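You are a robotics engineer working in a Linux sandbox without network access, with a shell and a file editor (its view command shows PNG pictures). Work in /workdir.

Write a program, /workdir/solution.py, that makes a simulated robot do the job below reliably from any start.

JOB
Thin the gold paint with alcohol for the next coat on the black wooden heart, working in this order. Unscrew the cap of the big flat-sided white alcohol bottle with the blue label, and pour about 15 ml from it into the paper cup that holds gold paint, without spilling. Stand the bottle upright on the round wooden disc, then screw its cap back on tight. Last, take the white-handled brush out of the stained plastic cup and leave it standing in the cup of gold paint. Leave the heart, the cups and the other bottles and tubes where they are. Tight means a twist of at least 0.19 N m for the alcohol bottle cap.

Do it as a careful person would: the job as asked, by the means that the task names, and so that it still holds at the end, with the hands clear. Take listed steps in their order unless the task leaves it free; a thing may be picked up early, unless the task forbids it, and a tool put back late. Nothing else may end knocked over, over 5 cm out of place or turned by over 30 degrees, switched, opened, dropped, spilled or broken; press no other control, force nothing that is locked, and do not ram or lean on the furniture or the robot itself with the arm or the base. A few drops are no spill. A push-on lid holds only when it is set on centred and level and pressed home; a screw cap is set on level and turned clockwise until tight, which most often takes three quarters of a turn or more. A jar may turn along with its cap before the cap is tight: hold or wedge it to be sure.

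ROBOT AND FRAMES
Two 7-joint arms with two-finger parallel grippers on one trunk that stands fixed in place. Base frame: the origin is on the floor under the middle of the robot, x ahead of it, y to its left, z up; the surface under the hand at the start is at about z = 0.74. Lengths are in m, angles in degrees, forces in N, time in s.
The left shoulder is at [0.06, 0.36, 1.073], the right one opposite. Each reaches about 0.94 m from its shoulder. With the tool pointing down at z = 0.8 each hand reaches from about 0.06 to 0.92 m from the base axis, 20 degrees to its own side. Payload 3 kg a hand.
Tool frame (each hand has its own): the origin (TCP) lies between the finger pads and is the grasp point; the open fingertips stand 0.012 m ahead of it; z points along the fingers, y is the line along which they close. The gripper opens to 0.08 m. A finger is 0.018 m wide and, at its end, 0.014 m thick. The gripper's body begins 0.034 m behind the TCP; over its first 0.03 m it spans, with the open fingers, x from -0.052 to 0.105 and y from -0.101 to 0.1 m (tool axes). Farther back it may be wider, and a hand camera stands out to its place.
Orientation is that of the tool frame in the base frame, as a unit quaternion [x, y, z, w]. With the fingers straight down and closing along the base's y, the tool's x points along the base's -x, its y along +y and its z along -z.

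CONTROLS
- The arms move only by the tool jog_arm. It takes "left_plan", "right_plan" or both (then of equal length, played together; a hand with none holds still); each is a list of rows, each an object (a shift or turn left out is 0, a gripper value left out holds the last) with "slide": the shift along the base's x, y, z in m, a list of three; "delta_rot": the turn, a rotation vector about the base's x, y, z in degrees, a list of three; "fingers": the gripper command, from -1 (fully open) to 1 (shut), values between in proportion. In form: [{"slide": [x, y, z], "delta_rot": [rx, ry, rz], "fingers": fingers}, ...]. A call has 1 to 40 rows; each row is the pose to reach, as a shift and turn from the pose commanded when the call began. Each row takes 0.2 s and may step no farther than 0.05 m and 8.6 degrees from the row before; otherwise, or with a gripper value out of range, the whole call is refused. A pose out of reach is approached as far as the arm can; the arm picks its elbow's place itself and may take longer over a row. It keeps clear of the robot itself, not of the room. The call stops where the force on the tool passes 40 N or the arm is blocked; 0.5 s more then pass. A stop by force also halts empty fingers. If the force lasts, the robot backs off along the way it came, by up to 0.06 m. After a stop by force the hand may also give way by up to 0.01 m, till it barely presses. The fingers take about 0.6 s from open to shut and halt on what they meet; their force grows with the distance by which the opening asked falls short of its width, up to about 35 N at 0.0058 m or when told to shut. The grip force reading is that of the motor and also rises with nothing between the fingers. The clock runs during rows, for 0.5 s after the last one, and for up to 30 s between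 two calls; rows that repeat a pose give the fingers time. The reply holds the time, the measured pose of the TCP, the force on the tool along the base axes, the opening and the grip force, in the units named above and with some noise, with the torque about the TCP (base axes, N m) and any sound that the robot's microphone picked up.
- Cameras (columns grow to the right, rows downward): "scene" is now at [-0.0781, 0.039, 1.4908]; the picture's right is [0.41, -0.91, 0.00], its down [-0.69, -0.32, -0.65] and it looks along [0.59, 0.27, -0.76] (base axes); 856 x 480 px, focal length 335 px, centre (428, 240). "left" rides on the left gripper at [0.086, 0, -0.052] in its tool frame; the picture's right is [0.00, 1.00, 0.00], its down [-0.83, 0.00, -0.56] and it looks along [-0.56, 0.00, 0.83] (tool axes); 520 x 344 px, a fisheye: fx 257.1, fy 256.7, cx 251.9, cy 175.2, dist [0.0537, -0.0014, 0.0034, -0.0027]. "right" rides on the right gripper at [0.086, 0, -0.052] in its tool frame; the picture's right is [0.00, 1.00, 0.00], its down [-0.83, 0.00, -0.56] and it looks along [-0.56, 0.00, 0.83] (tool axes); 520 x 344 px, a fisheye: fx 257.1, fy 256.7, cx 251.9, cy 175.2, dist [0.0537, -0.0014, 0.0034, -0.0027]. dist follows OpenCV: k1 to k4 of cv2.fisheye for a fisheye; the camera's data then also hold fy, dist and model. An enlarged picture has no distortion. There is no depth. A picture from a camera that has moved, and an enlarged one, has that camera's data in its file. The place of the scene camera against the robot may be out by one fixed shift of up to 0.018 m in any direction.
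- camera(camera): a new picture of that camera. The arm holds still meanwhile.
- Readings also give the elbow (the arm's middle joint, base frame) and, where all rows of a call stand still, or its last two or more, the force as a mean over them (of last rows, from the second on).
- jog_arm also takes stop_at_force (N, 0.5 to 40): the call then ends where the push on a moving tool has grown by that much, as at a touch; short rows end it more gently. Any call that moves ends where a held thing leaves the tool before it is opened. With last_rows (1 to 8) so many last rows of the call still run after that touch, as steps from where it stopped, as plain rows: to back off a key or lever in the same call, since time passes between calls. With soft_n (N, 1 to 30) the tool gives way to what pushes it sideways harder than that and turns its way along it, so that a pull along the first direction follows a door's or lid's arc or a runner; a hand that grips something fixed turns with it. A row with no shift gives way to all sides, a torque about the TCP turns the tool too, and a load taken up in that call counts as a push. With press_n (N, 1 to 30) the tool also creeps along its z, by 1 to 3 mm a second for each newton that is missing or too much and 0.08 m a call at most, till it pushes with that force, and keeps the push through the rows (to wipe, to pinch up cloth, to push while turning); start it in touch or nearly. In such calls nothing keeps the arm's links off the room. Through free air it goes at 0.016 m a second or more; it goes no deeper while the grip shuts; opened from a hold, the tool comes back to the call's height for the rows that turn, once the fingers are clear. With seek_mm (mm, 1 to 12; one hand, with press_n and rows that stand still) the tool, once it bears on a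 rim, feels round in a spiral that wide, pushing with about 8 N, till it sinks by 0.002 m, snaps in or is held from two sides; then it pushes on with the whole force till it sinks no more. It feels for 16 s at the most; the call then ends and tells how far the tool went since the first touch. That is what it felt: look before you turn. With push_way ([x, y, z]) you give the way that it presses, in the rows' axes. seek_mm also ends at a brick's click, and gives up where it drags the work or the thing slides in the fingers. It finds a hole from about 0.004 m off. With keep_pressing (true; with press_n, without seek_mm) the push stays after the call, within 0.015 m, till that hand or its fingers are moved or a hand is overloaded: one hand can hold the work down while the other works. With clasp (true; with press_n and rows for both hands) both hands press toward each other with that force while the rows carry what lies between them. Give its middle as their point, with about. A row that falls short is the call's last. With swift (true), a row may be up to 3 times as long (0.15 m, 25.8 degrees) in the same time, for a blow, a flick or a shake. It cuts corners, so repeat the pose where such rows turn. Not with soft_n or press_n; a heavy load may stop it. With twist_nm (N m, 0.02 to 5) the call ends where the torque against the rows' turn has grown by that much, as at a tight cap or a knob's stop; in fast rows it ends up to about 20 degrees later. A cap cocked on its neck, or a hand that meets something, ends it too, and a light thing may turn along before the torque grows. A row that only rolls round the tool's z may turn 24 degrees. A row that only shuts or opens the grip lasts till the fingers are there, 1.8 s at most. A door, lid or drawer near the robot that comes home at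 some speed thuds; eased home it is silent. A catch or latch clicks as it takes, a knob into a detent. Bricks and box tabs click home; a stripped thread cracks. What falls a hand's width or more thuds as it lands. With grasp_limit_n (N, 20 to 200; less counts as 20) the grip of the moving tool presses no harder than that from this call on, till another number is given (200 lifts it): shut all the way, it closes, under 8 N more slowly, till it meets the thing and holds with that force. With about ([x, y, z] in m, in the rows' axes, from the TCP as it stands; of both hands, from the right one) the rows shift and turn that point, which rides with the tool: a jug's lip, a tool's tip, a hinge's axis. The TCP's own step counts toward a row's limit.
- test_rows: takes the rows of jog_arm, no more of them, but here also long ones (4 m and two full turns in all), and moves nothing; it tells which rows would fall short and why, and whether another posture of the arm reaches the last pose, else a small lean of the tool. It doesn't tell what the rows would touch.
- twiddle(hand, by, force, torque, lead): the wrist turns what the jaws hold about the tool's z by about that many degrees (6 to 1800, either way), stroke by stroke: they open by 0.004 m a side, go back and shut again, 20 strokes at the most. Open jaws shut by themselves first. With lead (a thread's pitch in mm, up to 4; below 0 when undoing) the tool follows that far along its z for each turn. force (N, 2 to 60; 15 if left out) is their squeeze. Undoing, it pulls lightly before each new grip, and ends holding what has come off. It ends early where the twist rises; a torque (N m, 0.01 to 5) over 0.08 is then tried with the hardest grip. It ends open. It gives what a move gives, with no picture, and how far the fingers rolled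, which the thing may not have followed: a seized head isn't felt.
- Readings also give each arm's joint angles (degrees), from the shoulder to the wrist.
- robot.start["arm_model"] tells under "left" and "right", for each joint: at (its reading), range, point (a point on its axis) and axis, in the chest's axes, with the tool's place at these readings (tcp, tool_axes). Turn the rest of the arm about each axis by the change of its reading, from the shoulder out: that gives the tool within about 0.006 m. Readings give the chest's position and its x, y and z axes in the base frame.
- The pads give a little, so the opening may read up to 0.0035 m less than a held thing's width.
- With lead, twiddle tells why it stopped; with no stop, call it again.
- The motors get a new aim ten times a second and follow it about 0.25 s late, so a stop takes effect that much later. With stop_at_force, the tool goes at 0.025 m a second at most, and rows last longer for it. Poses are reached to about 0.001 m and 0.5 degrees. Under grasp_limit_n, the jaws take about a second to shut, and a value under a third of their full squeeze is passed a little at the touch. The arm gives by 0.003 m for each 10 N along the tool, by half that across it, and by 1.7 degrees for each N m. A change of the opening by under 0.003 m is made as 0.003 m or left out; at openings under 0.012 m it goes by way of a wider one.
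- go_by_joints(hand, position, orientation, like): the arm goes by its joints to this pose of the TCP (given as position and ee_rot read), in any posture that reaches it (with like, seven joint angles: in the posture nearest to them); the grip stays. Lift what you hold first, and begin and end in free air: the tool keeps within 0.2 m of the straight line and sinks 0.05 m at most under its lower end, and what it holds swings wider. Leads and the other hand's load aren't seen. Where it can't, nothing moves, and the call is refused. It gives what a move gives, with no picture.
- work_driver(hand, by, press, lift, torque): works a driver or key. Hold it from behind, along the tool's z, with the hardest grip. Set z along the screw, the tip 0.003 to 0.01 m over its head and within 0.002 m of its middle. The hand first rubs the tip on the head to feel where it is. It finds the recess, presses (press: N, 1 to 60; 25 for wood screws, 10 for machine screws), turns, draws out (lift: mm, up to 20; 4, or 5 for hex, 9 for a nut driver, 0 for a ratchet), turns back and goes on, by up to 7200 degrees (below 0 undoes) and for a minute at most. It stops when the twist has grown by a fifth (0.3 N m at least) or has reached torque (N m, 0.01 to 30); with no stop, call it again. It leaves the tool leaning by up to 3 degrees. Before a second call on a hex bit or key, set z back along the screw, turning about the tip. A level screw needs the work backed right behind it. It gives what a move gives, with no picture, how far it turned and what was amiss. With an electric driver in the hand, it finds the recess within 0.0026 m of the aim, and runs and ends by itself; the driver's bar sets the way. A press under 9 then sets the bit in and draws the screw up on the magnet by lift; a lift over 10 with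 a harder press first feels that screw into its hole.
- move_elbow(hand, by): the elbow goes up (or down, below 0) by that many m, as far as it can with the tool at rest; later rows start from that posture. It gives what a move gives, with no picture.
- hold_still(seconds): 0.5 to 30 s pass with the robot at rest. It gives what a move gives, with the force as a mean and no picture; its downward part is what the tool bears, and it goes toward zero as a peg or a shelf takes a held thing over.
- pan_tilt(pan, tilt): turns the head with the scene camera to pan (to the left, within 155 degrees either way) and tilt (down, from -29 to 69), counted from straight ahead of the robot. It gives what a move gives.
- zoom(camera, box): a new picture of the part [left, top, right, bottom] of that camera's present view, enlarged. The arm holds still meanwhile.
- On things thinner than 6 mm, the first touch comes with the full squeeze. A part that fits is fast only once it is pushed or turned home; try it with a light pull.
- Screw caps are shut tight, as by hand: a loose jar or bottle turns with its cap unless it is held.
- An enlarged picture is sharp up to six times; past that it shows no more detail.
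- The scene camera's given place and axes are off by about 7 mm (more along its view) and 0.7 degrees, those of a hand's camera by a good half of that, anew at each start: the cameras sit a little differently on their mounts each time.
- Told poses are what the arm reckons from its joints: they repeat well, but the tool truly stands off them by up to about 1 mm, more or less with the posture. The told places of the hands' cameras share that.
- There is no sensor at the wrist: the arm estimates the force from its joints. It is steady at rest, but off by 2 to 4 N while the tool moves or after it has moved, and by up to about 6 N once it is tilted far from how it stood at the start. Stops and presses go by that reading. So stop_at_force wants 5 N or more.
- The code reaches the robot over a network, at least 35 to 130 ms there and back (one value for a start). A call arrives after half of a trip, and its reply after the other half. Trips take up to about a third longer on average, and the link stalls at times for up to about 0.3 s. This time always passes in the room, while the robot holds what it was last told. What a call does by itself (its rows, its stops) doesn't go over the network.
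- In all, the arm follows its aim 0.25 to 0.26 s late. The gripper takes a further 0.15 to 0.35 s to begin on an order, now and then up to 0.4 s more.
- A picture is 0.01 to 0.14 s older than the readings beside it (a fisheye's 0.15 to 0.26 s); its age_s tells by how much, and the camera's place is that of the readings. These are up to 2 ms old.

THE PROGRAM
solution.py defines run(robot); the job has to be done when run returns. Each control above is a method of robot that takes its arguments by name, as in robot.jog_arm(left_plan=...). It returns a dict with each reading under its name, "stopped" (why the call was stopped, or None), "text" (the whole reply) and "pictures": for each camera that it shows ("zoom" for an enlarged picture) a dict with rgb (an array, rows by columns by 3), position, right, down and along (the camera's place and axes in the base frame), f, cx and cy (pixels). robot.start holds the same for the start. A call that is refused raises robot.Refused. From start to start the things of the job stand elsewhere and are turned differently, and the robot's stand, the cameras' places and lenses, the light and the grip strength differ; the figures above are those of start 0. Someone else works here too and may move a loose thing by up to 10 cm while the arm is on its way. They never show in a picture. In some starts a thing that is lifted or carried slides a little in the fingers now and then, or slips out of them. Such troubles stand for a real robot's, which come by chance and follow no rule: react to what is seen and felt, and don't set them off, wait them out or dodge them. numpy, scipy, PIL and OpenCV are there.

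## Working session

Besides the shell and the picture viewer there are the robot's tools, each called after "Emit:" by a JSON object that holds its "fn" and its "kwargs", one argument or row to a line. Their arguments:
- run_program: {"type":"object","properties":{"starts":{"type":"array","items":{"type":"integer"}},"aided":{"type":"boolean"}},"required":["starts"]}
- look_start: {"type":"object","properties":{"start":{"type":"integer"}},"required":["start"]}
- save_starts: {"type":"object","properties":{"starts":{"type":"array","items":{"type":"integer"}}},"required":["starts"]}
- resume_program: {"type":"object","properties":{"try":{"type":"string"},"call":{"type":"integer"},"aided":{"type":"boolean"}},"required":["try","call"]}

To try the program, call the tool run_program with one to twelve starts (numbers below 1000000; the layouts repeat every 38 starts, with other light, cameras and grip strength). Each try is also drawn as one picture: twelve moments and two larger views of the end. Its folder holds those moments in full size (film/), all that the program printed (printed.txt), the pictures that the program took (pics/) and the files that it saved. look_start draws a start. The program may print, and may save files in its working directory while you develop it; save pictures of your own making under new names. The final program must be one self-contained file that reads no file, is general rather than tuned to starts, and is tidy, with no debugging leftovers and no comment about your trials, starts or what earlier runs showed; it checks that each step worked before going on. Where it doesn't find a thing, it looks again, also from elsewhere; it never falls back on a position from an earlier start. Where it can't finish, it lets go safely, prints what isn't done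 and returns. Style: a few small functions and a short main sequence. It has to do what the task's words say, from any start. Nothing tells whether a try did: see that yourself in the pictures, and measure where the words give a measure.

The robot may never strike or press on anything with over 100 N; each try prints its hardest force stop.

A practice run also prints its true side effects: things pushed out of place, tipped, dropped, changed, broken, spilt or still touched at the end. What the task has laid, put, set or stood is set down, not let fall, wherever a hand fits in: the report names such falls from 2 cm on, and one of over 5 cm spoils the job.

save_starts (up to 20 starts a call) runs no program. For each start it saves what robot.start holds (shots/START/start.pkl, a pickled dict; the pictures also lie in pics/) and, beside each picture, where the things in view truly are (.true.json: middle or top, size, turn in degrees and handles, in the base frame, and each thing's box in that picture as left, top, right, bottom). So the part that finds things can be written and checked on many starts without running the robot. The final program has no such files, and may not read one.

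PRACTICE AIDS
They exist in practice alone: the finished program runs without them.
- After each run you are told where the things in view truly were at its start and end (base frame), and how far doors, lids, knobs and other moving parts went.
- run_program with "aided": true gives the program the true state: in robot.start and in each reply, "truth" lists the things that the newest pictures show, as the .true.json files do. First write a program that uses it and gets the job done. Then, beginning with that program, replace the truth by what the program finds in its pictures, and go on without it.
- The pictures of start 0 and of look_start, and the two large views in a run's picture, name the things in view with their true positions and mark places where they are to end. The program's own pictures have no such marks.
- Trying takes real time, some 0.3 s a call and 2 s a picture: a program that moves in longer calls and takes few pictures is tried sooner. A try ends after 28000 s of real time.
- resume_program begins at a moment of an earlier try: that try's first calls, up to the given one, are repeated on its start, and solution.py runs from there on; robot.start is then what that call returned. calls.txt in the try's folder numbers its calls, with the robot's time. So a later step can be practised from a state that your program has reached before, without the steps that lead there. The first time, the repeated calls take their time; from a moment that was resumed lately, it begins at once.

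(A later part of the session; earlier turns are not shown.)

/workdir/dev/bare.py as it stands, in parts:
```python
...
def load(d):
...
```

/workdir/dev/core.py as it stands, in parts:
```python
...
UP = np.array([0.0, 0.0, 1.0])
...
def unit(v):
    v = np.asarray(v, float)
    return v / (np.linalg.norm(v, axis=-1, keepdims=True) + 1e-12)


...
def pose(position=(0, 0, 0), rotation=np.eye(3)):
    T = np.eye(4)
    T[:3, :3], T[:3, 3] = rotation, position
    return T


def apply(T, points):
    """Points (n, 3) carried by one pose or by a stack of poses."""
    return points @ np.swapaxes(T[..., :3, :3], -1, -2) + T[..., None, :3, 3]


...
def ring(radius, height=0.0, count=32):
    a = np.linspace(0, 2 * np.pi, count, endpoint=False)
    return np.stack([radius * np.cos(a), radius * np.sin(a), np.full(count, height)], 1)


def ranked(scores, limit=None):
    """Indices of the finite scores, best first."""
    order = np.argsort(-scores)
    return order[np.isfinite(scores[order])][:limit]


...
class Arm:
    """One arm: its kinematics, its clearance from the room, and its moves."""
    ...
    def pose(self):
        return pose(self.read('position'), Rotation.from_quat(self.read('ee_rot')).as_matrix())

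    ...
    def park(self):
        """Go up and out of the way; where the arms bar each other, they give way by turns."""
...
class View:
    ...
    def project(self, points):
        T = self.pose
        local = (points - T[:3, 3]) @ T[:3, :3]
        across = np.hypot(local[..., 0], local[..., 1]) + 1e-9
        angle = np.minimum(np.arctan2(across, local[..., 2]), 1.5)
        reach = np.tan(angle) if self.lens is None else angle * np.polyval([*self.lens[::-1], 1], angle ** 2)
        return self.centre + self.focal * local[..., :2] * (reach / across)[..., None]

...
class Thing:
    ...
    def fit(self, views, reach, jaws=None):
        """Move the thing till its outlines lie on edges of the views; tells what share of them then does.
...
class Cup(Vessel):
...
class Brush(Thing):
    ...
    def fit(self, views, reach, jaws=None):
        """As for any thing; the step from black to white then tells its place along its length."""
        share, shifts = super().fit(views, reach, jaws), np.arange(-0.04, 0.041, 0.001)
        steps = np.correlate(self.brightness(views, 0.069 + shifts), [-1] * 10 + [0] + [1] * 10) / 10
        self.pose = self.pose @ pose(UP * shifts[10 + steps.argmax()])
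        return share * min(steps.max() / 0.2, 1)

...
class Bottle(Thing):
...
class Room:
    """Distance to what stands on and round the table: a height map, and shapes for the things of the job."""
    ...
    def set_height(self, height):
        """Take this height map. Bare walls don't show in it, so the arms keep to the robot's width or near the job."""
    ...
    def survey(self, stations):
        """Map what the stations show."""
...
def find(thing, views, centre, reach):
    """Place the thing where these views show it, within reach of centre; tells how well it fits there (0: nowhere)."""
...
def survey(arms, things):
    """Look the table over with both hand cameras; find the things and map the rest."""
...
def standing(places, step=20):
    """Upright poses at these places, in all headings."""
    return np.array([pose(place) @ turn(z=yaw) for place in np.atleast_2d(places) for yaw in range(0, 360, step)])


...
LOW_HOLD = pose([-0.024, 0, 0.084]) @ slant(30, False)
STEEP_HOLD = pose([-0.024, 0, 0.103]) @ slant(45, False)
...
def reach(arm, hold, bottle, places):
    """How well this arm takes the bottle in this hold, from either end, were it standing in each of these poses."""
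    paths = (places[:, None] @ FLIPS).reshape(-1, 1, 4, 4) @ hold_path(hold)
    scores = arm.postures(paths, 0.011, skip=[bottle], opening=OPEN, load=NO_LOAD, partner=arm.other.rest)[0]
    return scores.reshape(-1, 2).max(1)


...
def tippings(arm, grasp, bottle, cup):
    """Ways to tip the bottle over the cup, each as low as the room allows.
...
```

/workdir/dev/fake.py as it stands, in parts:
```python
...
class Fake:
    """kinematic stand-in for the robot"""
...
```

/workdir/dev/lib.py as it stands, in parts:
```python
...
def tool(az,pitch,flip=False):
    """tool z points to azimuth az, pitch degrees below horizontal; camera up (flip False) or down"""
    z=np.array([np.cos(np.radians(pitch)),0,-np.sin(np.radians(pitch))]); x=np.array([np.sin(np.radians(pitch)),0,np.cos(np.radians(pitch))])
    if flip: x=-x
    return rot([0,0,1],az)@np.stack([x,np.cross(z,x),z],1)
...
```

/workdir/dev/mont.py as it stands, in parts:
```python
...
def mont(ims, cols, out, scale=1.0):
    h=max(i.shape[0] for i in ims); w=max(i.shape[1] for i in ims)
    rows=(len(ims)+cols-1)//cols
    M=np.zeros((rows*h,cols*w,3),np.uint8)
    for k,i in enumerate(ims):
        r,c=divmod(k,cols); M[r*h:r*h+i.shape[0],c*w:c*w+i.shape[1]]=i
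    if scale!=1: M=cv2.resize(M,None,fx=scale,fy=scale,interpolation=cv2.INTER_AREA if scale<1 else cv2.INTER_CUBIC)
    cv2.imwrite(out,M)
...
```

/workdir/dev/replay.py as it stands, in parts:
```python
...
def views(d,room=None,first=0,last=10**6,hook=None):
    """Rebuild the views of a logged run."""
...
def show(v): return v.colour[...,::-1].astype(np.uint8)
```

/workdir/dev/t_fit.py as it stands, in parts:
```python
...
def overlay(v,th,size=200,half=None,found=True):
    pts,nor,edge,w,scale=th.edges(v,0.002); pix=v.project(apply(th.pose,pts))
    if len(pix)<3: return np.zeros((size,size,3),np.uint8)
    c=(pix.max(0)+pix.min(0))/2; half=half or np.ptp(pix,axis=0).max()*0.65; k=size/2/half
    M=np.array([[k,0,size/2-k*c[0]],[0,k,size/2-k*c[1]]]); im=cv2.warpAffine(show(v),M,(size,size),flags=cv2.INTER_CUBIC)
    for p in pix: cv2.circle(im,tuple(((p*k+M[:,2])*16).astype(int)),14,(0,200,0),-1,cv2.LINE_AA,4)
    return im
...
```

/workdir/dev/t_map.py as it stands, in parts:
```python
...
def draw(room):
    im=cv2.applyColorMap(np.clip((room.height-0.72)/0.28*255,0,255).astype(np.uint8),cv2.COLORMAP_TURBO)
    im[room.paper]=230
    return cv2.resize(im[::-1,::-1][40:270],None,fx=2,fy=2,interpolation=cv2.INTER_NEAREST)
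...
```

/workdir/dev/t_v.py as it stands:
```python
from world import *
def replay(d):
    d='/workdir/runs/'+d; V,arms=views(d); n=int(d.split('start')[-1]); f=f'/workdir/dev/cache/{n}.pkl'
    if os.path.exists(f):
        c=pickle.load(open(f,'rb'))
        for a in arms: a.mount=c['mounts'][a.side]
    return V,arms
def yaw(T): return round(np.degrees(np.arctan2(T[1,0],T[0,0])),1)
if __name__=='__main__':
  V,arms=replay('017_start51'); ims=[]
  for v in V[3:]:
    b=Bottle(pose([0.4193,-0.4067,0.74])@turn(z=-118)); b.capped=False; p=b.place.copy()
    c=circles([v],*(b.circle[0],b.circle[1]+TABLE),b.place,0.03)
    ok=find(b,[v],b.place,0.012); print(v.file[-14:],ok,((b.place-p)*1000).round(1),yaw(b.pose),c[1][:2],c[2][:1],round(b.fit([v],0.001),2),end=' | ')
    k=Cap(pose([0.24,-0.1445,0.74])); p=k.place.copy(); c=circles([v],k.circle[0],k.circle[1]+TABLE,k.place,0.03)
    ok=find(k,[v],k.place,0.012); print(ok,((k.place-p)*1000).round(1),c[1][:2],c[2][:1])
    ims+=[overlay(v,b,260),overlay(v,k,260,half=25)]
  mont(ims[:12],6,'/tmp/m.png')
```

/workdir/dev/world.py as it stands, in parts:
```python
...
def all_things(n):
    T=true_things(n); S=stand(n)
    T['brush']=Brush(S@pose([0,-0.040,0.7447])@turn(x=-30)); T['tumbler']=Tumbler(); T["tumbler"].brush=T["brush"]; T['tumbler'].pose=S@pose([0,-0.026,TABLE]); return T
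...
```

View /tmp/m.png

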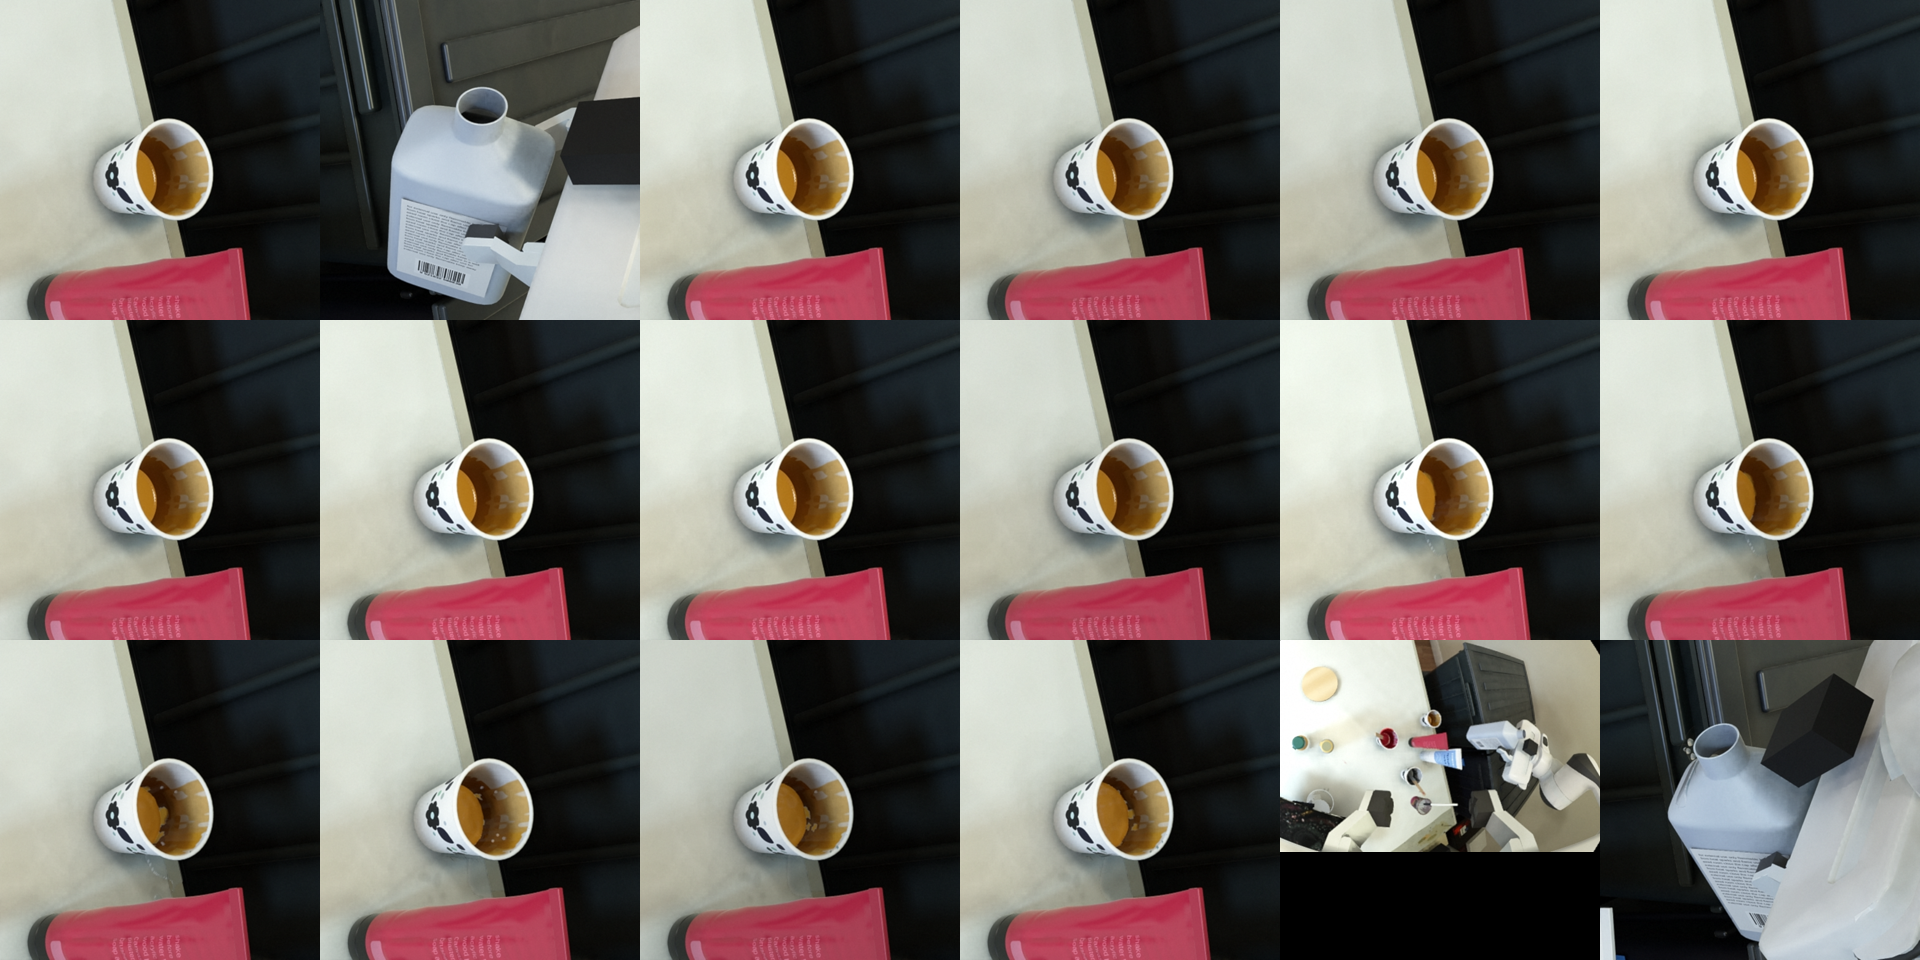

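```bash
cd /workdir/dev; cat > t_117.py <<'E'
from bare import *
view,arms,sides=load('046_start117')
cup=Cup(pose([0.736,-0.527,0.74])); vs=[view(415),view(416)]; print(find(cup,vs,cup.place,0.012),cup.place)
ims=[]
for own,oth in((421,(418,419)),(429,(427,)),(442,(440,)),(473,(471,)),(486,(484,)),(498,(496,)),(511,(509,))):
    o=view(own,0.05); tool=o.tool; views=[o]+[view(k,side='left') for k in oth]
    best=[]
    for H in(LOW_HOLD,STEEP_HOLD):
        b=Bottle(tool@np.linalg.inv(H)); b.capped=False; s=b.pose; f=b.fit(views,0.005,tool); best.append((f,s,b.pose))
    f,s,b.pose=max(best,key=lambda x:x[0])
    R=apply(b.pose,ring(0.011,0.166,72)); lip=R[R[:,2].argmin()]; ax=b.pose[:3,2]; u=unit(ax*[1,1,0]); w=np.cross(UP,u)
    lip0=apply(s,ring(0.011,0.166,72))[R[:,2].argmin()]
    print(own,[round(x[0],2) for x in best],'tilt',np.degrees(np.arccos(ax[2])).round(1),'bearing',np.degrees(np.arctan2(ax[1],ax[0])).round(),'edge',np.degrees(np.arctan2(b.pose[2,1],-b.pose[2,0])).round(),'lip',np.round(np.array([u,w,UP])@(lip-cup.top)*1000,1),'nominal',np.round(np.array([u,w,UP])@(lip0-cup.top)*1000,1))
    ims.append(overlay(views[-1],b,400))
v=view(489,side='left'); im=show(v)
for k,(d,c) in enumerate(((u,(0,0,255)),(w,(0,255,0)))):
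    p,q=v.project(np.array([cup.top,cup.top+0.03*d])); cv2.arrowedLine(im,tuple(p.astype(int)),tuple(q.astype(int)),c,1)
out=[cv2.resize(i[len(i)//4:,len(i)//8:-len(i)//8],(600,600),interpolation=cv2.INTER_CUBIC) for i in (im,show(view(483,side='left')),show(view(495,side='left')))]
mont(out+[cv2.resize(i,(600,600)) for i in ims[-3:]],3,'/tmp/m.png')
E
/tmp/py t_117.py; cd ..; grep -o "dose [a-z]* \[[^]]*\].* h [0-9.]*" runs/03*/printed.txt runs/040*/printed.txt | sed 's/runs.//; s/.printed.txt:dose//; s/\].* h / h /' | awk '{printf "%s; ",$0}'
```

```text
0.5996338 [ 0.7359 -0.5261  0.74  ]
421 [np.float32(0.48), np.float32(0.46)] tilt 2.0 bearing 37.0 edge 3.0 lip [-93.5  -6.4 271.3] nominal [-94.2  -6.5 270.5]
429 [np.float32(0.62), np.float32(0.44)] tilt 55.8 bearing 40.0 edge 0.0 lip [ -9.7  -1.4 211.6] nominal [-10.1  -1.4 214. ]
442 [np.float32(0.59), np.float32(0.47)] tilt 62.2 bearing 40.0 edge -0.0 lip [ -6.1  -0.5 204.6] nominal [ -6.9  -0.5 202.3]
473 [np.float32(0.69), np.float32(0.47)] tilt 73.5 bearing 40.0 edge 0.0 lip [ -3.2  -1.2 177. ] nominal [ -4.5  -1.2 174.9]
486 [np.float32(0.65), np.float32(0.85)] tilt 70.8 bearing 40.0 edge 1.0 lip [-17.6   0.6 170.4] nominal [-19.2   0.6 178.6]
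498 [np.float32(0.69), np.float32(0.62)] tilt 81.6 bearing 40.0 edge 0.0 lip [ -4.8  -1.4 157.4] nominal [ -6.   -1.4 154. ]
511 [np.float32(0.64), np.float32(0.53)] tilt 82.8 bearing 40.0 edge 0.0 lip [ -4.9  -0.7 153.9] nominal [ -5.6  -0.7 152.5]
032_start41 right [20.  0. h 0.093; 032_start47 left [320. -35. h 0.066; 032_start61 left [350. -35. h 0.114; 032_start64 right [140.   0. h 0.053; 032_start74 right [ 60. -60. h 0.075; 032_start75 right [60. 35. h 0.03; 033_start103 right [20. 60. h 0.035; 033_start112 right [ 90. -60. h 0.179; 033_start77 right [100.   0. h 0.03; 033_start88 right [110. -35. h 0.055; 034_start112 right [100. -35. h 0.134; 034_start40 right [100.   0. h 0.031; 034_start42 right [10. 60. h 0.03; 034_start44 left [260.   0. h 0.039; 034_start60 right [60.  0. h 0.03; 034_start75 right [60. 35. h 0.03; 035_start45 right [340.  35. h 0.062; 035_start48 left [260.   0. h 0.044; 035_start52 right [10. 60. h 0.03; 035_start53 left [ 40. -35. h 0.03; 035_start54 left [260.   0. h 0.033; 036_start56 right [130. -35. h 0.052; 036_start57 right [40. 35. h 0.036; 036_start58 right [110.   0. h 0.03; 036_start59 left [270.   0. h 0.032; 036_start62 right [320.  35. h 0.048; 036_start63 right [60.  0. h 0.034; 040_start57 right [80.  0. h 0.034; 040_start66 right [10. 60. h 0.03; 040_start67 right [70.  0. h 0.035; 
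```

View /tmp/m.png

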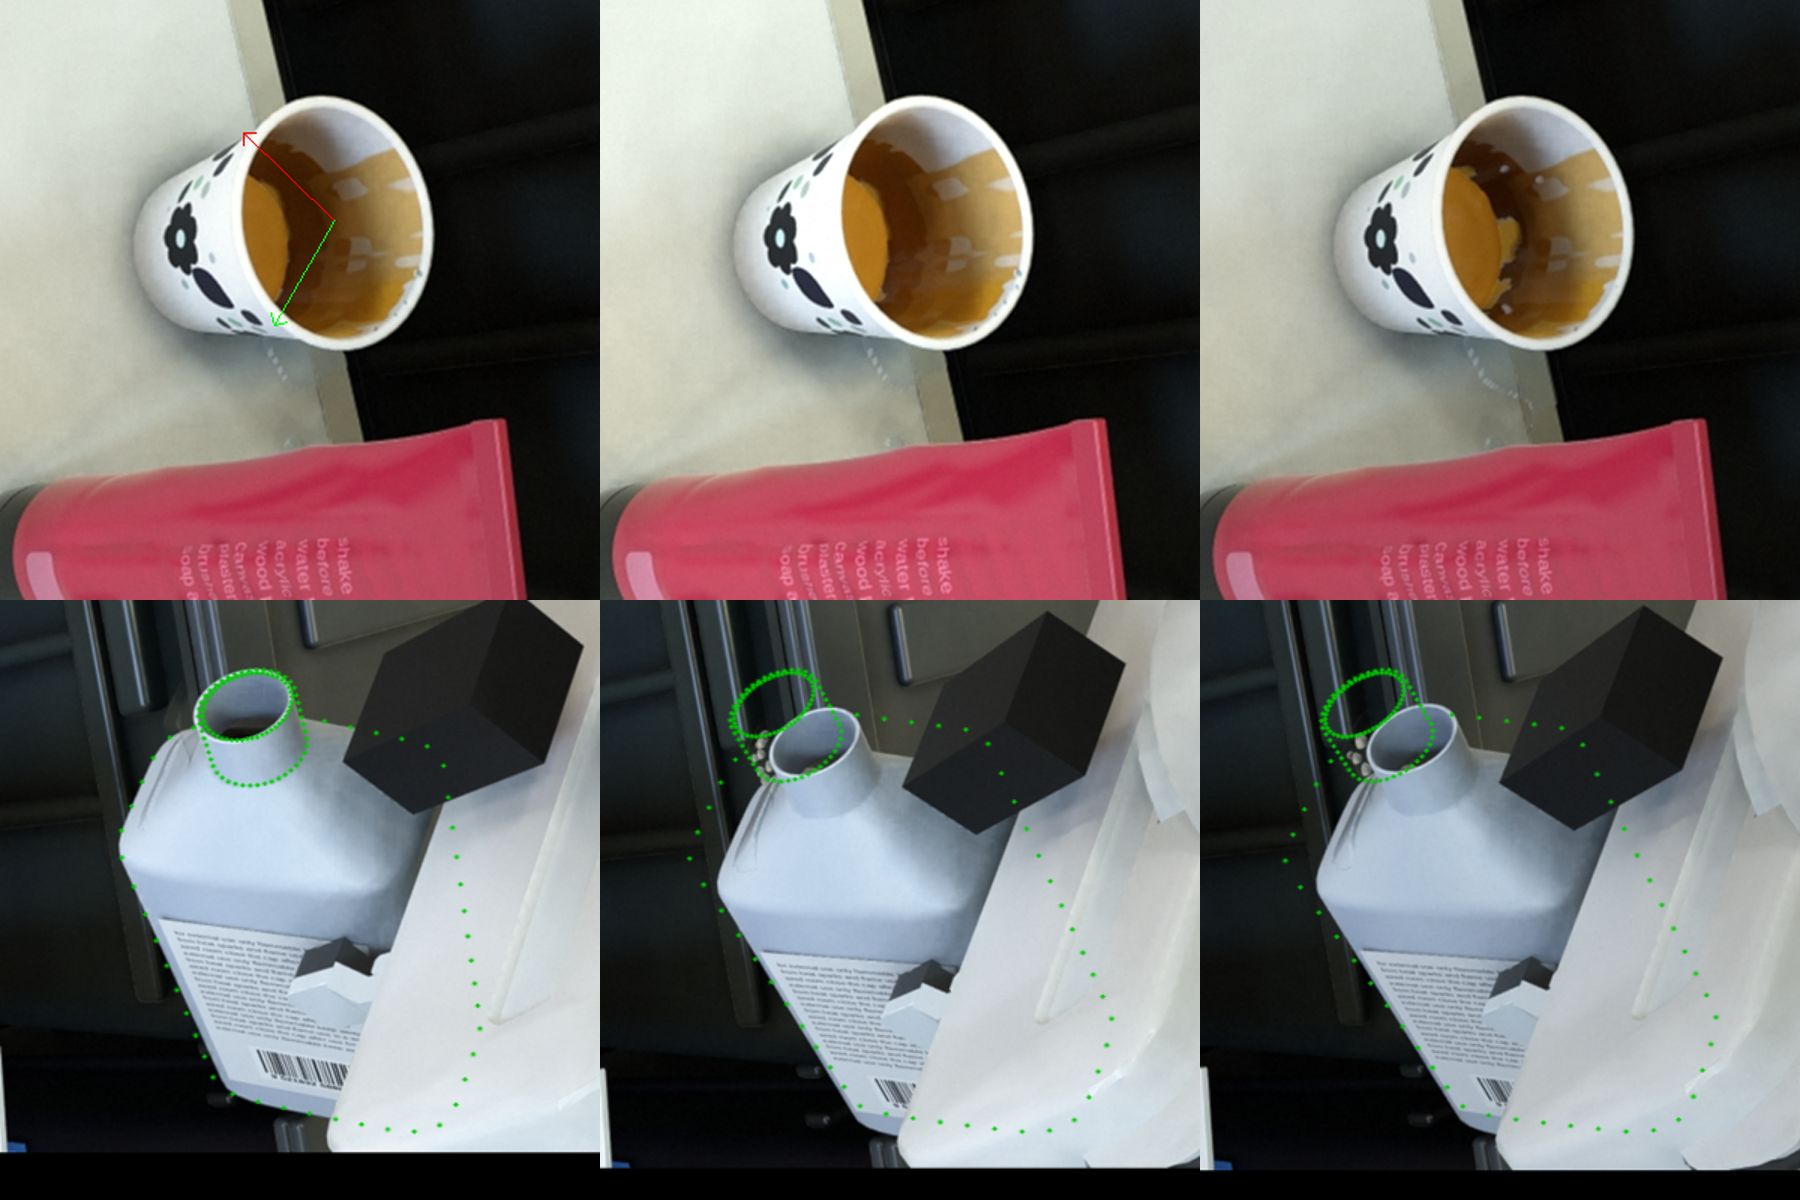

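```bash
cd /workdir/dev; cat t_str.py; ls ../runs/*/streams.pkl | wc -l; cat t_snap.py; cat > t_117b.py <<'E'
from bare import *
import t_plan,fake,time
def rebuild(d):
    view,dum,sides=load(d); N=sorted(sides); n=int(d.split('start')[-1]); f=f'/tmp/room_{d}.pkl'
    rob=fake.Fake(n%38); state=dict(rob.start); room=Room(); arms=[Arm(rob,state,s,room) for s in('right','left')]; arms[0].other,arms[1].other=arms[::-1]
    T=all_things(n); room.things=[T[k] for k in('bottle','cup','disc','tumbler','brush')]
    if not os.path.exists(f):
        st=[[view(N[k+3*i+j]) for j in range(3)] for k in(1,29) for i in range(9)]; room.survey(st); pickle.dump((room.points,room.white,room.paper,room.known,room.height),open(f,'wb'))
    room.points,room.white,room.paper,room.known,h=pickle.load(open(f,'rb')); room.set_height(h)
    for a in arms: a.park()
    return arms,T
if __name__=='__main__':
    arms,T=rebuild(sys.argv[1]); bottle,cup,disc=T['bottle'],T['cup'],T['disc']; bottle.capped=False
    cv2.imwrite('/tmp/m.png',draw(arms[0].room)); core.HIGHEST=0.2
    for a in arms:
        for name,H in(('low',LOW_HOLD),('steep',STEEP_HOLD)):
            plans,sc,ways=tippings(a,np.linalg.inv(H),bottle,cup)
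            print(a.side,name,'onward',reach(a,H,bottle,standing(disc.top,30)).max().round(2),[(plans[i,:2].tolist(),plans[i,9:12].round(3).tolist(),sc[i].round(1).item()) for i in ranked(sc,4)],flush=True)
E
time /tmp/py t_117b.py 046_start117
```

```text
from t_v import *
import glob
ims=[]
for f in sorted(glob.glob('/workdir/runs/034*/streams.pkl')):
    for s in pickle.load(open(f,'rb'))[:2]:
        im=(255*(s['rgb'][...,::-1]/255)**0.7).astype(np.uint8).copy(); T=s['pose']
        def pr(P): l=(P-T[:3,3])@T[:3,:3]; return s['centre']+s['focal']*l[:,:2]/l[:,2:]
        top=s['cup'][:3,3]+UP*0.055; b=np.radians(s['plan'][0]); d=np.array([np.cos(b),np.sin(b),0]); rim=apply(s['bottle'],ring(0.0104,0.166,64)); lip=rim[rim[:,2].argmin()]
        h=lip[2]-top[2]
        for v,col in((0,(255,0,0)),(0.1,(0,255,0)),(0.2,(0,0,255))):
            t=np.linspace(0,np.sqrt(2*(h+0.02)/9.81),9)[:,None]
            for p in pr(lip+d*v*t-UP*4.905*t*t): cv2.circle(im,tuple(int(x) for x in p),2,col,-1)
        cv2.putText(im,f"{f.split('/')[-2][9:]} h{h:.3f} {s['plan'][:2]} cam{np.degrees(np.arctan2(*(T[:3,3]-top)[1::-1]))-s['plan'][0]:.0f}",(5,20),0,0.6,(0,0,255),2); ims.append(cv2.resize(im,(440,440)))
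mont(ims[:12],4,'/tmp/m.png'); print(len(ims))
6
from t_v import *
import fake
def restore(run,tag,upto=None):
    """arms (on a kinematic fake) and things at snapshot tag, with the robot's state after log entry upto"""
    n=int(run.split('start')[-1]); s=pickle.load(open(f'/workdir/runs/{run}/snap_{tag}.pkl','rb')); robot=fake.Fake(n%38)
    robot.st.update(s['state'])
    if upto is not None:
        for e in [json.loads(l) for l in open(f'/workdir/runs/{run}/log.jsonl')][:upto]: robot.st.update({k:v for k,v in e['r'].items() if k!='refused'})
    state=dict(robot.st); room=Room(); arms=[Arm(robot,state,side,room) for side in('right','left')]; arms[0].other,arms[1].other=arms[::-1]
    brush=Brush(); things=[Bottle(),Cap(),Cup(),Disc(),brush,Tumbler()]; things[5].brush=brush
    room.things=[things[i] for i in s['inroom']]; room.points,room.white,room.paper,room.known,h=s['room']
    for t,v in zip(things,s['things']): vars(t).update({a:b for a,b in v.items() if a!='brush'})
    room.set_height(h)
    for a,(i,g,m) in zip(arms,s['held']): a.held=None if i is None else things[i]; a.grasp=g; a.mount=m
    return arms,things
if __name__=='__main__':
    arms,things=restore('024_start55',5,506)
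    things[4].pose=things[2].pose@things[2].rest
    for a in arms:
        print(a.side,a.joints,a.pose[:3,3],a.clearance(np.array([a.joints,PARKED])),[a.route(PARKED) is not None for _ in range(3)])
right low onward 1.44 [([250.0, 35.0], [0.126, 0.122, 0.114], -3.4), ([30.0, 0.0], [0.182, 0.158, 0.13], -3.9), ([270.0, 35.0], [0.146, 0.138, 0.13], -4.1), ([70.0, -35.0], [0.19, 0.162, 0.138], -4.7)]
right steep onward 1.46 [([260.0, 0.0], [0.09, 0.086, 0.082], -2.1), ([250.0, 0.0], [0.086, 0.082, 0.078], -2.2), ([230.0, 35.0], [0.126, 0.126, 0.122], -3.3), ([240.0, 35.0], [0.138, 0.134, 0.134], -3.6)]
left low onward -inf []
left steep onward -inf []
real	0m58.895s
user	1m3.684s
sys	0m4.085s
```

```bash
cd /workdir; wc -l src/*.py; cat src/40_handling.py
```

```text
    78 src/10_base.py
   364 src/20_arm.py
   106 src/25_view.py
   277 src/28_things.py
    58 src/29_calibrate.py
   123 src/30_room.py
    94 src/35_survey.py
   166 src/40_handling.py
   186 src/50_open.py
    70 src/55_carry.py
   151 src/60_pour.py
   115 src/70_close.py
    39 src/80_brush.py
   178 src/85_fallen.py
    64 src/90_main.py
  2069 total


# ---------------------------------------------------------------- looking, picking up and putting down

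def search(arm, centre, *shapes):
    """Look for a thing from above, ever farther round centre; tells in which of these shapes it is found."""
    arms = [each for each in (arm, arm.other) if each.held is None] or [arm]
    for reach, slopes, reaches in ((0.13, (65, 85), (0.3, 0.4)), (0.2, (50, 65, 80), (0.36, 0.46)), (0.45, (55, 75), (0.5,))):
        arm, (scores, ways) = max(((arm, arm.vantages(centre, slopes=slopes, reaches=reaches)) for arm in arms),
                                  key=lambda choice: choice[1][0].max())
        views, eyes = [], (arm.forward(ways[:, 0])[0] @ CAMERA)[:, :3, 3]
        while len(views) < 6 and arm.head_for(scores, ways[:, 0]) is not None:
            view = arm.picture()
            views += [view, view.enlarged(centre, reach)]
            scores[np.linalg.norm(eyes - view.eye, axis=1) < 0.12] = -np.inf
        shares = [find(shape, views, centre, reach) for shape in shapes]
        arm.park()
        found = shapes[np.argmax(shares)]
        if max(shares):
            if not found.lost:
                arm.room.erase(found)
            return found
    raise Trouble(f'the {shapes[0].name} is nowhere to be seen')


def unmoved(thing, arm):
    """Look whether the thing is still about where it was; either way, its pose is brought up to date."""
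    before, views = thing.pose, arm.look(thing)
    seen = thing.fit(views, 0.003) > 0.85 * thing.least if thing.lost else find(thing, views, thing.place, 0.012)
    if seen and np.linalg.norm(difference(before, thing.pose)[1]) < 12:
        return True
    search(arm, thing.top, thing)
    return False


def watchable(scores, vantages_for, count=3):
    """Weigh the best few ways by how well the other hand can watch them; tells their merits and that hand's vantages."""
    merits, vantages = np.full(len(scores), -np.inf), {}
    for i in ranked(scores, 60):
        if np.isfinite(merits).sum() < count:
            vantages[i] = vantages_for(i)
            merits[i] = scores[i] + 0.3 * vantages[i][0].max()
    return merits, vantages


def approach(arm, thing, paths, watched=False, merits=0, **how):
    """Go to the start of the best of these tool paths (in the thing's frame); tells which.

    From there the thing is seen to be in place, by this hand or, if watched, by the other one."""
    for _ in range(4):
        arm.other.park()
        scores, ways = arm.postures(thing.pose @ paths, **{'skip': [thing], **how})
        scores += merits
        if watched:
            scores, vantages = watchable(scores, lambda i: arm.other.vantages(thing.top, partner=arm.bulk(ways[i])))
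        i = arm.travel(scores, ways)
        if watched:
            arm.other.travel(*vantages[i])
        if unmoved(thing, arm.other if watched else arm):
            return i
    raise Trouble(f'the {thing.name} does not stay in its place')


def from_above(tools, heights=(0.06, 0)):
    """Paths that pass straight over each of these tool poses at these heights."""
    return np.stack([raised(tools, height) for height in heights], 1)


def standing(places, step=20):
    """Upright poses at these places, in all headings."""
    return np.array([pose(place) @ turn(z=yaw) for place in np.atleast_2d(places) for yaw in range(0, 360, step)])


def best_carrier(arms, thing, grips, paths, places, merits, opening):
    """The arm that best takes the thing along one of the paths and on to one of the places, and each grip's worth for that."""
    choices = []
    for arm in arms:
        scores = arm.postures(thing.pose @ paths, 0.007, 20, skip=[thing], opening=opening)[0]
        onward = np.full(len(grips), -np.inf)
        for i in ranked(scores, 30):
            ends = arm.postures(from_above(places @ grips[i]), 0.012, 6, skip=[thing], opening=opening)[0]
            onward[i] = np.minimum(ends, merits).max()
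        choices.append(((scores + onward).max(), arm, onward))
    return max(choices, key=lambda choice: choice[0])[1:]


def grasp(arm, thing, width):
    """Shut the jaws on the thing; they bring its axis to the middle between them."""
    if abs(arm.grip(0) - width + 0.0008) > 0.003:
        raise Trouble(f'the fingers miss the {thing.name}')
    arm.hold(thing)
    axis = arm.grasp[:3, 2]
    arm.grasp = turn(*np.degrees(np.cross(axis, axis * [1, 0, 1]))) @ arm.grasp
    arm.grasp[1, 3] = 0


def grasp_from_above(arm, thing, grip, width):
    """Come down to this grip (in the thing's frame), gently at last as the fingertips may meet the table, and grasp it."""
    arm.move(*from_above(thing.pose @ grip[None], (0.06, 0.01))[0], speed=0.06)
    arm.lower(0.01)
    grasp(arm, thing, width)


def lift(arm, height):
    """Lift what the hand holds, gently at first."""
    start = arm.pose
    if arm.move(raised(start, 0.015), speed=0.02) or arm.move(raised(start, height), speed=0.08):
        raise Trouble(f'the {arm.side} hand is stopped as it lifts')


def pick_up(arms, thing, grips, width, height, places, merits):
    """Lift the thing by this height, with the hand and the grip that best take it on to one of the places; tells which arm has it."""
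    paths, opening = from_above(grips, (0.06, *np.linspace(0, height, 4))), min(width + 0.021, OPEN)
    arm, onward = best_carrier(arms, thing, grips, paths, places, merits, opening)
    arm.grip(opening)
    i = approach(arm, thing, paths, merits=onward, need=0.007, seeds=30)
    grasp_from_above(arm, thing, grips[i], width)
    lift(arm, height)
    return arm


def slid(arm, *views):
    """See with its own camera, and in these views, how the held thing now sits in the hand; tells how far it has moved."""
    thing, before, views = arm.held, arm.held.pose, [arm.picture(), *views]
    depths = np.arange(0, 0.39 * thing.circle[1], 0.004)
    starts = [raised(arm.pose @ turn(y=pivot) @ arm.grasp, -depth) for pivot in range(-15, 16, 3) for depth in depths]
    fits = []
    for start in [before, *thing.likeliest(starts, views)[:5]]:
        thing.pose = start
        fits.append((thing.fit(views, thing.play + 0.002, arm.pose) + 0.03 * (start is before), thing.pose))
    after = max(fits, key=lambda fit: fit[0])[1]
    shift = np.linalg.norm(apply(after - before, np.outer([0, thing.circle[1]], UP)), axis=1).max()
    thing.pose = after if shift > 0.004 else before
    arm.hold(thing)
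    return shift if shift > 0.004 else 0.0


def set_down(arm, place, opening):
    """From above, lower what the hand holds to this pose, and let go once it bears on something."""
    thing, tool = arm.held, place @ np.linalg.inv(arm.grasp)
    arm.move(raised(tool, 0.06), raised(tool, 0.04), speed=0.06)
    if not arm.lower(0.1):
        raise Trouble(f'the {thing.name} finds nothing to stand on')
    arm.release(opening)
    thing.pose, thing.floor = place, place[2, 3]


def put_away(arm, places, opening, merits=0):
    """Carry what the hand holds to the best of these poses, set it down and draw back."""
    scores, ways = arm.postures(from_above(places @ np.linalg.inv(arm.grasp)), seeds=12, opening=opening)
    set_down(arm, places[arm.travel(scores + merits, ways)], opening)
    withdraw(arm)


def let_go(arm):
    """Open the hand where it is, and take it out of the way."""
    arm.release(min(arm.read('opening') + 0.03, OPEN))
    if arm.clearance(arm.joints)[0] < 0.015:
        withdraw(arm)
    arm.park()


def withdraw(arm):
    """Draw the open hand back and up from what it held, and park it."""
    arm.move(raised(arm.pose @ pose(UP * -0.04), 0.03), speed=0.06)
    arm.park()
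```

```bash
cd /workdir; cat src/60_pour.py
```

```text
# ---------------------------------------------------------------- pouring

DOSE, PORTION = 15.0, 5.5         # ml to pour, in all and at the most at a time
TILTS = np.arange(0, 101, 10)
HIGHEST = 0.14                    # from higher above the rim the stream scatters too far
FIRST_TILT, PAUSE = 65, 8         # the tilt from which it may run, and how far the bottle tips back between portions


def spout(bearing, height):
    """Where the lip has to be, from the middle of the cup's mouth, to pour toward this bearing from this height."""
    throw, angle = 0.047 * np.sqrt(height), np.radians(bearing)
    return np.stack(np.broadcast_arrays(-throw * np.cos(angle), -throw * np.sin(angle), height), -1)


def tipped(tilt, bearing, edge):
    """The bottle as it tips toward bearing over this edge of its mouth, in the frame of the spot that it pours from."""
    back = np.interp(tilt, [0, 30], [0.075, 0])
    return turn(z=bearing) @ pose([-back, 0, 0]) @ turn(y=tilt) @ pose([-0.011, 0, -0.166]) @ turn(z=edge)


def tippings(arm, grasp, bottle, cup):
    """Ways to tip the bottle over the cup, each as low as the room allows.

    Tells their bearings, edges and the lip's heights, then their scores and postures."""
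    sides = np.array(list(itertools.product(range(0, 360, 10), (0, -35, 35, -60, 60))))
    tools = pose(cup.top) @ np.array([[tipped(tilt, *side) for tilt in TILTS] for side in sides]) @ np.linalg.inv(grasp)
    load = bottle.carried(grasp)
    balls = np.vstack([HAND + [0, 0, 0, 0.004], load])
    centres, heights = apply(tools, balls[:, :3]), np.full(tools.shape[:2], 0.03)
    low = np.ones(heights.shape, bool)
    for _ in range(60):
        points = centres[low] + spout(sides[:, :1], heights)[low][:, None]
        low[low] = (np.minimum(arm.room.distance(points, [bottle]), points[..., 2] - TABLE) - balls[:, 3]).min(1) < 0.007
        heights += 0.004 * low
    heights = np.maximum.accumulate(heights[:, ::-1], 1)[:, ::-1]
    tools[..., :3, 3] += spout(sides[:, :1], heights)
    scores, ways = arm.postures(tools, 0.006, opening=BODY_WIDTH, load=load, skip=[bottle], partner=arm.other.rest)
    scores[heights[:, -2] > HIGHEST] = -np.inf
    return np.column_stack([sides, heights]), scores - 30 * heights[:, 6:].mean(1) - np.abs(sides[:, 1]) / 200, ways


def watched_tippings(arm, grasp, bottle, cup):
    """Such plans and their postures, their merits if the other hand is to look into the cup meanwhile, and its vantages."""
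    plans, scores, ways = tippings(arm, grasp, bottle, cup)
    sides = np.arange(-96, 97, 16)

    def vantages_for(i):
        partner = arm.bulk(ways[i], opening=BODY_WIDTH, load=bottle.carried(grasp))
        merits, postures = arm.other.vantages(cup.top, plans[i, 0] + sides, (52, 60), partner=partner)
        return merits - np.repeat(np.abs(sides) < 30, len(merits) // len(sides)), postures
    return plans, ways, *watchable(scores, vantages_for, 5)


def choose_pourer(arms, bottle, cup, disc):
    """The arm and the hold that do best at pouring and at standing the bottle on the disc."""
    def merit(option):
        onward = reach(*option, bottle, standing(disc.top, 30)).max() + 0.5 * np.isfinite(reach(*option, bottle, bottle.pose[None])[0])
        return onward + (watched_tippings(option[0], np.linalg.inv(option[1]), bottle, cup)[2].max() if onward > -np.inf else 0)
    return max(itertools.product(arms, (LOW_HOLD, STEEP_HOLD)), key=merit)


def over_cup(arm, bottle, cup):
    """Bring the bottle before the cup and the other hand to where it looks into it; tells the way to tip it."""
    for _ in range(4):
        arm.other.park()
        plans, ways, merits, vantages = watched_tippings(arm, arm.grasp, bottle, cup)
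        i = arm.travel(merits, ways)
        arm.other.travel(*vantages[i])
        if unmoved(cup, arm.other) and check_hold(arm, *arm.other.look(bottle)) < 0.008:
            return plans[i]
    raise Trouble('the cup or the bottle does not stay in its place')


def tip(arm, cup, plan, *tilts, spin=20):
    """Tip the held bottle over the cup through these tilts."""
    bottles = [pose(cup.top + spout(plan[0], np.interp(tilt, TILTS, plan[2:]))) @ tipped(tilt, *plan[:2]) for tilt in tilts]
    if arm.move(*bottles @ np.linalg.inv(arm.grasp), spin=spin):
        raise Trouble('the bottle is stopped as it tips')


class Flow:
    """Many guesses at the tilt at which the bottle overflows, and at how much has run out of it."""

    def __init__(self, poured, count=6000):
        self.onset = RNG.uniform(FIRST_TILT, TILTS[-1], count)
        self.poured = RNG.normal(poured, self.noise(poured) * (poured > 0), count).clip(0)
        self.measured = poured

    @staticmethod
    def noise(poured):
        """How far off a reading may be; a surface that has been poured on is less even."""
        return np.minimum(0.5 + 0.3 * poured, 1.7)

    def portion(self, tilt):
        """What runs out over a weir as small as the mouth during one brief tip."""
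        return 1.1 * np.maximum(tilt - self.onset - self.poured / 11, 0) ** 1.5

    def missing(self):
        return DOSE - max(np.median(self.poured), self.measured - 1)

    def next_tilt(self):
        """The largest tilt that neither passes the dose nor risks a gush."""
        tilts = np.arange(FIRST_TILT - 5, TILTS[-1], 0.1)
        portions = self.portion(tilts[:, None])
        return tilts[(portions.mean(1) < self.missing()) & (np.percentile(portions, 99, axis=1) < PORTION)].max()

    def doubt(self, degrees):
        self.onset = RNG.normal(self.onset, degrees)

    def update(self, tilt, measured):
        """Keep the guesses that agree with what is measured after a tip to this tilt."""
        poured = self.poured + self.portion(tilt) * RNG.lognormal(0, 0.2, len(self.onset))
        weights = (1 + ((measured - poured) / self.noise(poured)) ** 2 / 4) ** -2.5 / self.noise(poured)
        kept = RNG.choice(len(poured), len(poured), p=weights / weights.sum())
        self.onset, self.poured, self.measured = self.onset[kept], poured[kept], measured
        self.doubt(0.15)


def dose(arm, bottle, cup, plan):
    """Tip the bottle briefly, ever a little farther, and measure the cup at rest after each time."""
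    view = arm.other.picture()
    content = cup.content(view)
    cup.paint = cup.paint or content
    flow = Flow(max(content - cup.paint, 0))
    tip(arm, cup, plan, *TILTS[TILTS < FIRST_TILT - PAUSE], FIRST_TILT - PAUSE)
    for _ in range(40):
        if flow.missing() < 1:
            print(f'Poured: the cup shows {flow.measured:.1f} ml more.')
            return
        shift = check_hold(arm, view.enlarged(bottle.pose[:3] @ [0, 0, 0.11, 1], 0.08))
        if shift > 0.015:
            raise Trouble('the bottle has slid too far to go on pouring')
        flow.doubt(200 * shift)
        tilt = flow.next_tilt()
        tip(arm, cup, plan, *[tilt] * 4, tilt - PAUSE, spin=12)
        arm.call('hold_still', seconds=5)
        flow.update(tilt, cup.content(view) - cup.paint)
    raise Trouble('too little runs out of the bottle')


def pour(arms, bottle, cup, disc):
    """Pour the dose into the cup, and bring the bottle upright again."""
    arm = take_up(*choose_pourer(arms, bottle, cup, disc), bottle)
    plan = over_cup(arm, bottle, cup)
    try:
        dose(arm, bottle, cup, plan)
    finally:
        if arm.held:
            tip(arm, cup, plan, *TILTS[np.cos(np.radians(TILTS)) > bottle.pose[2, 2] - 0.01][::-1])
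```

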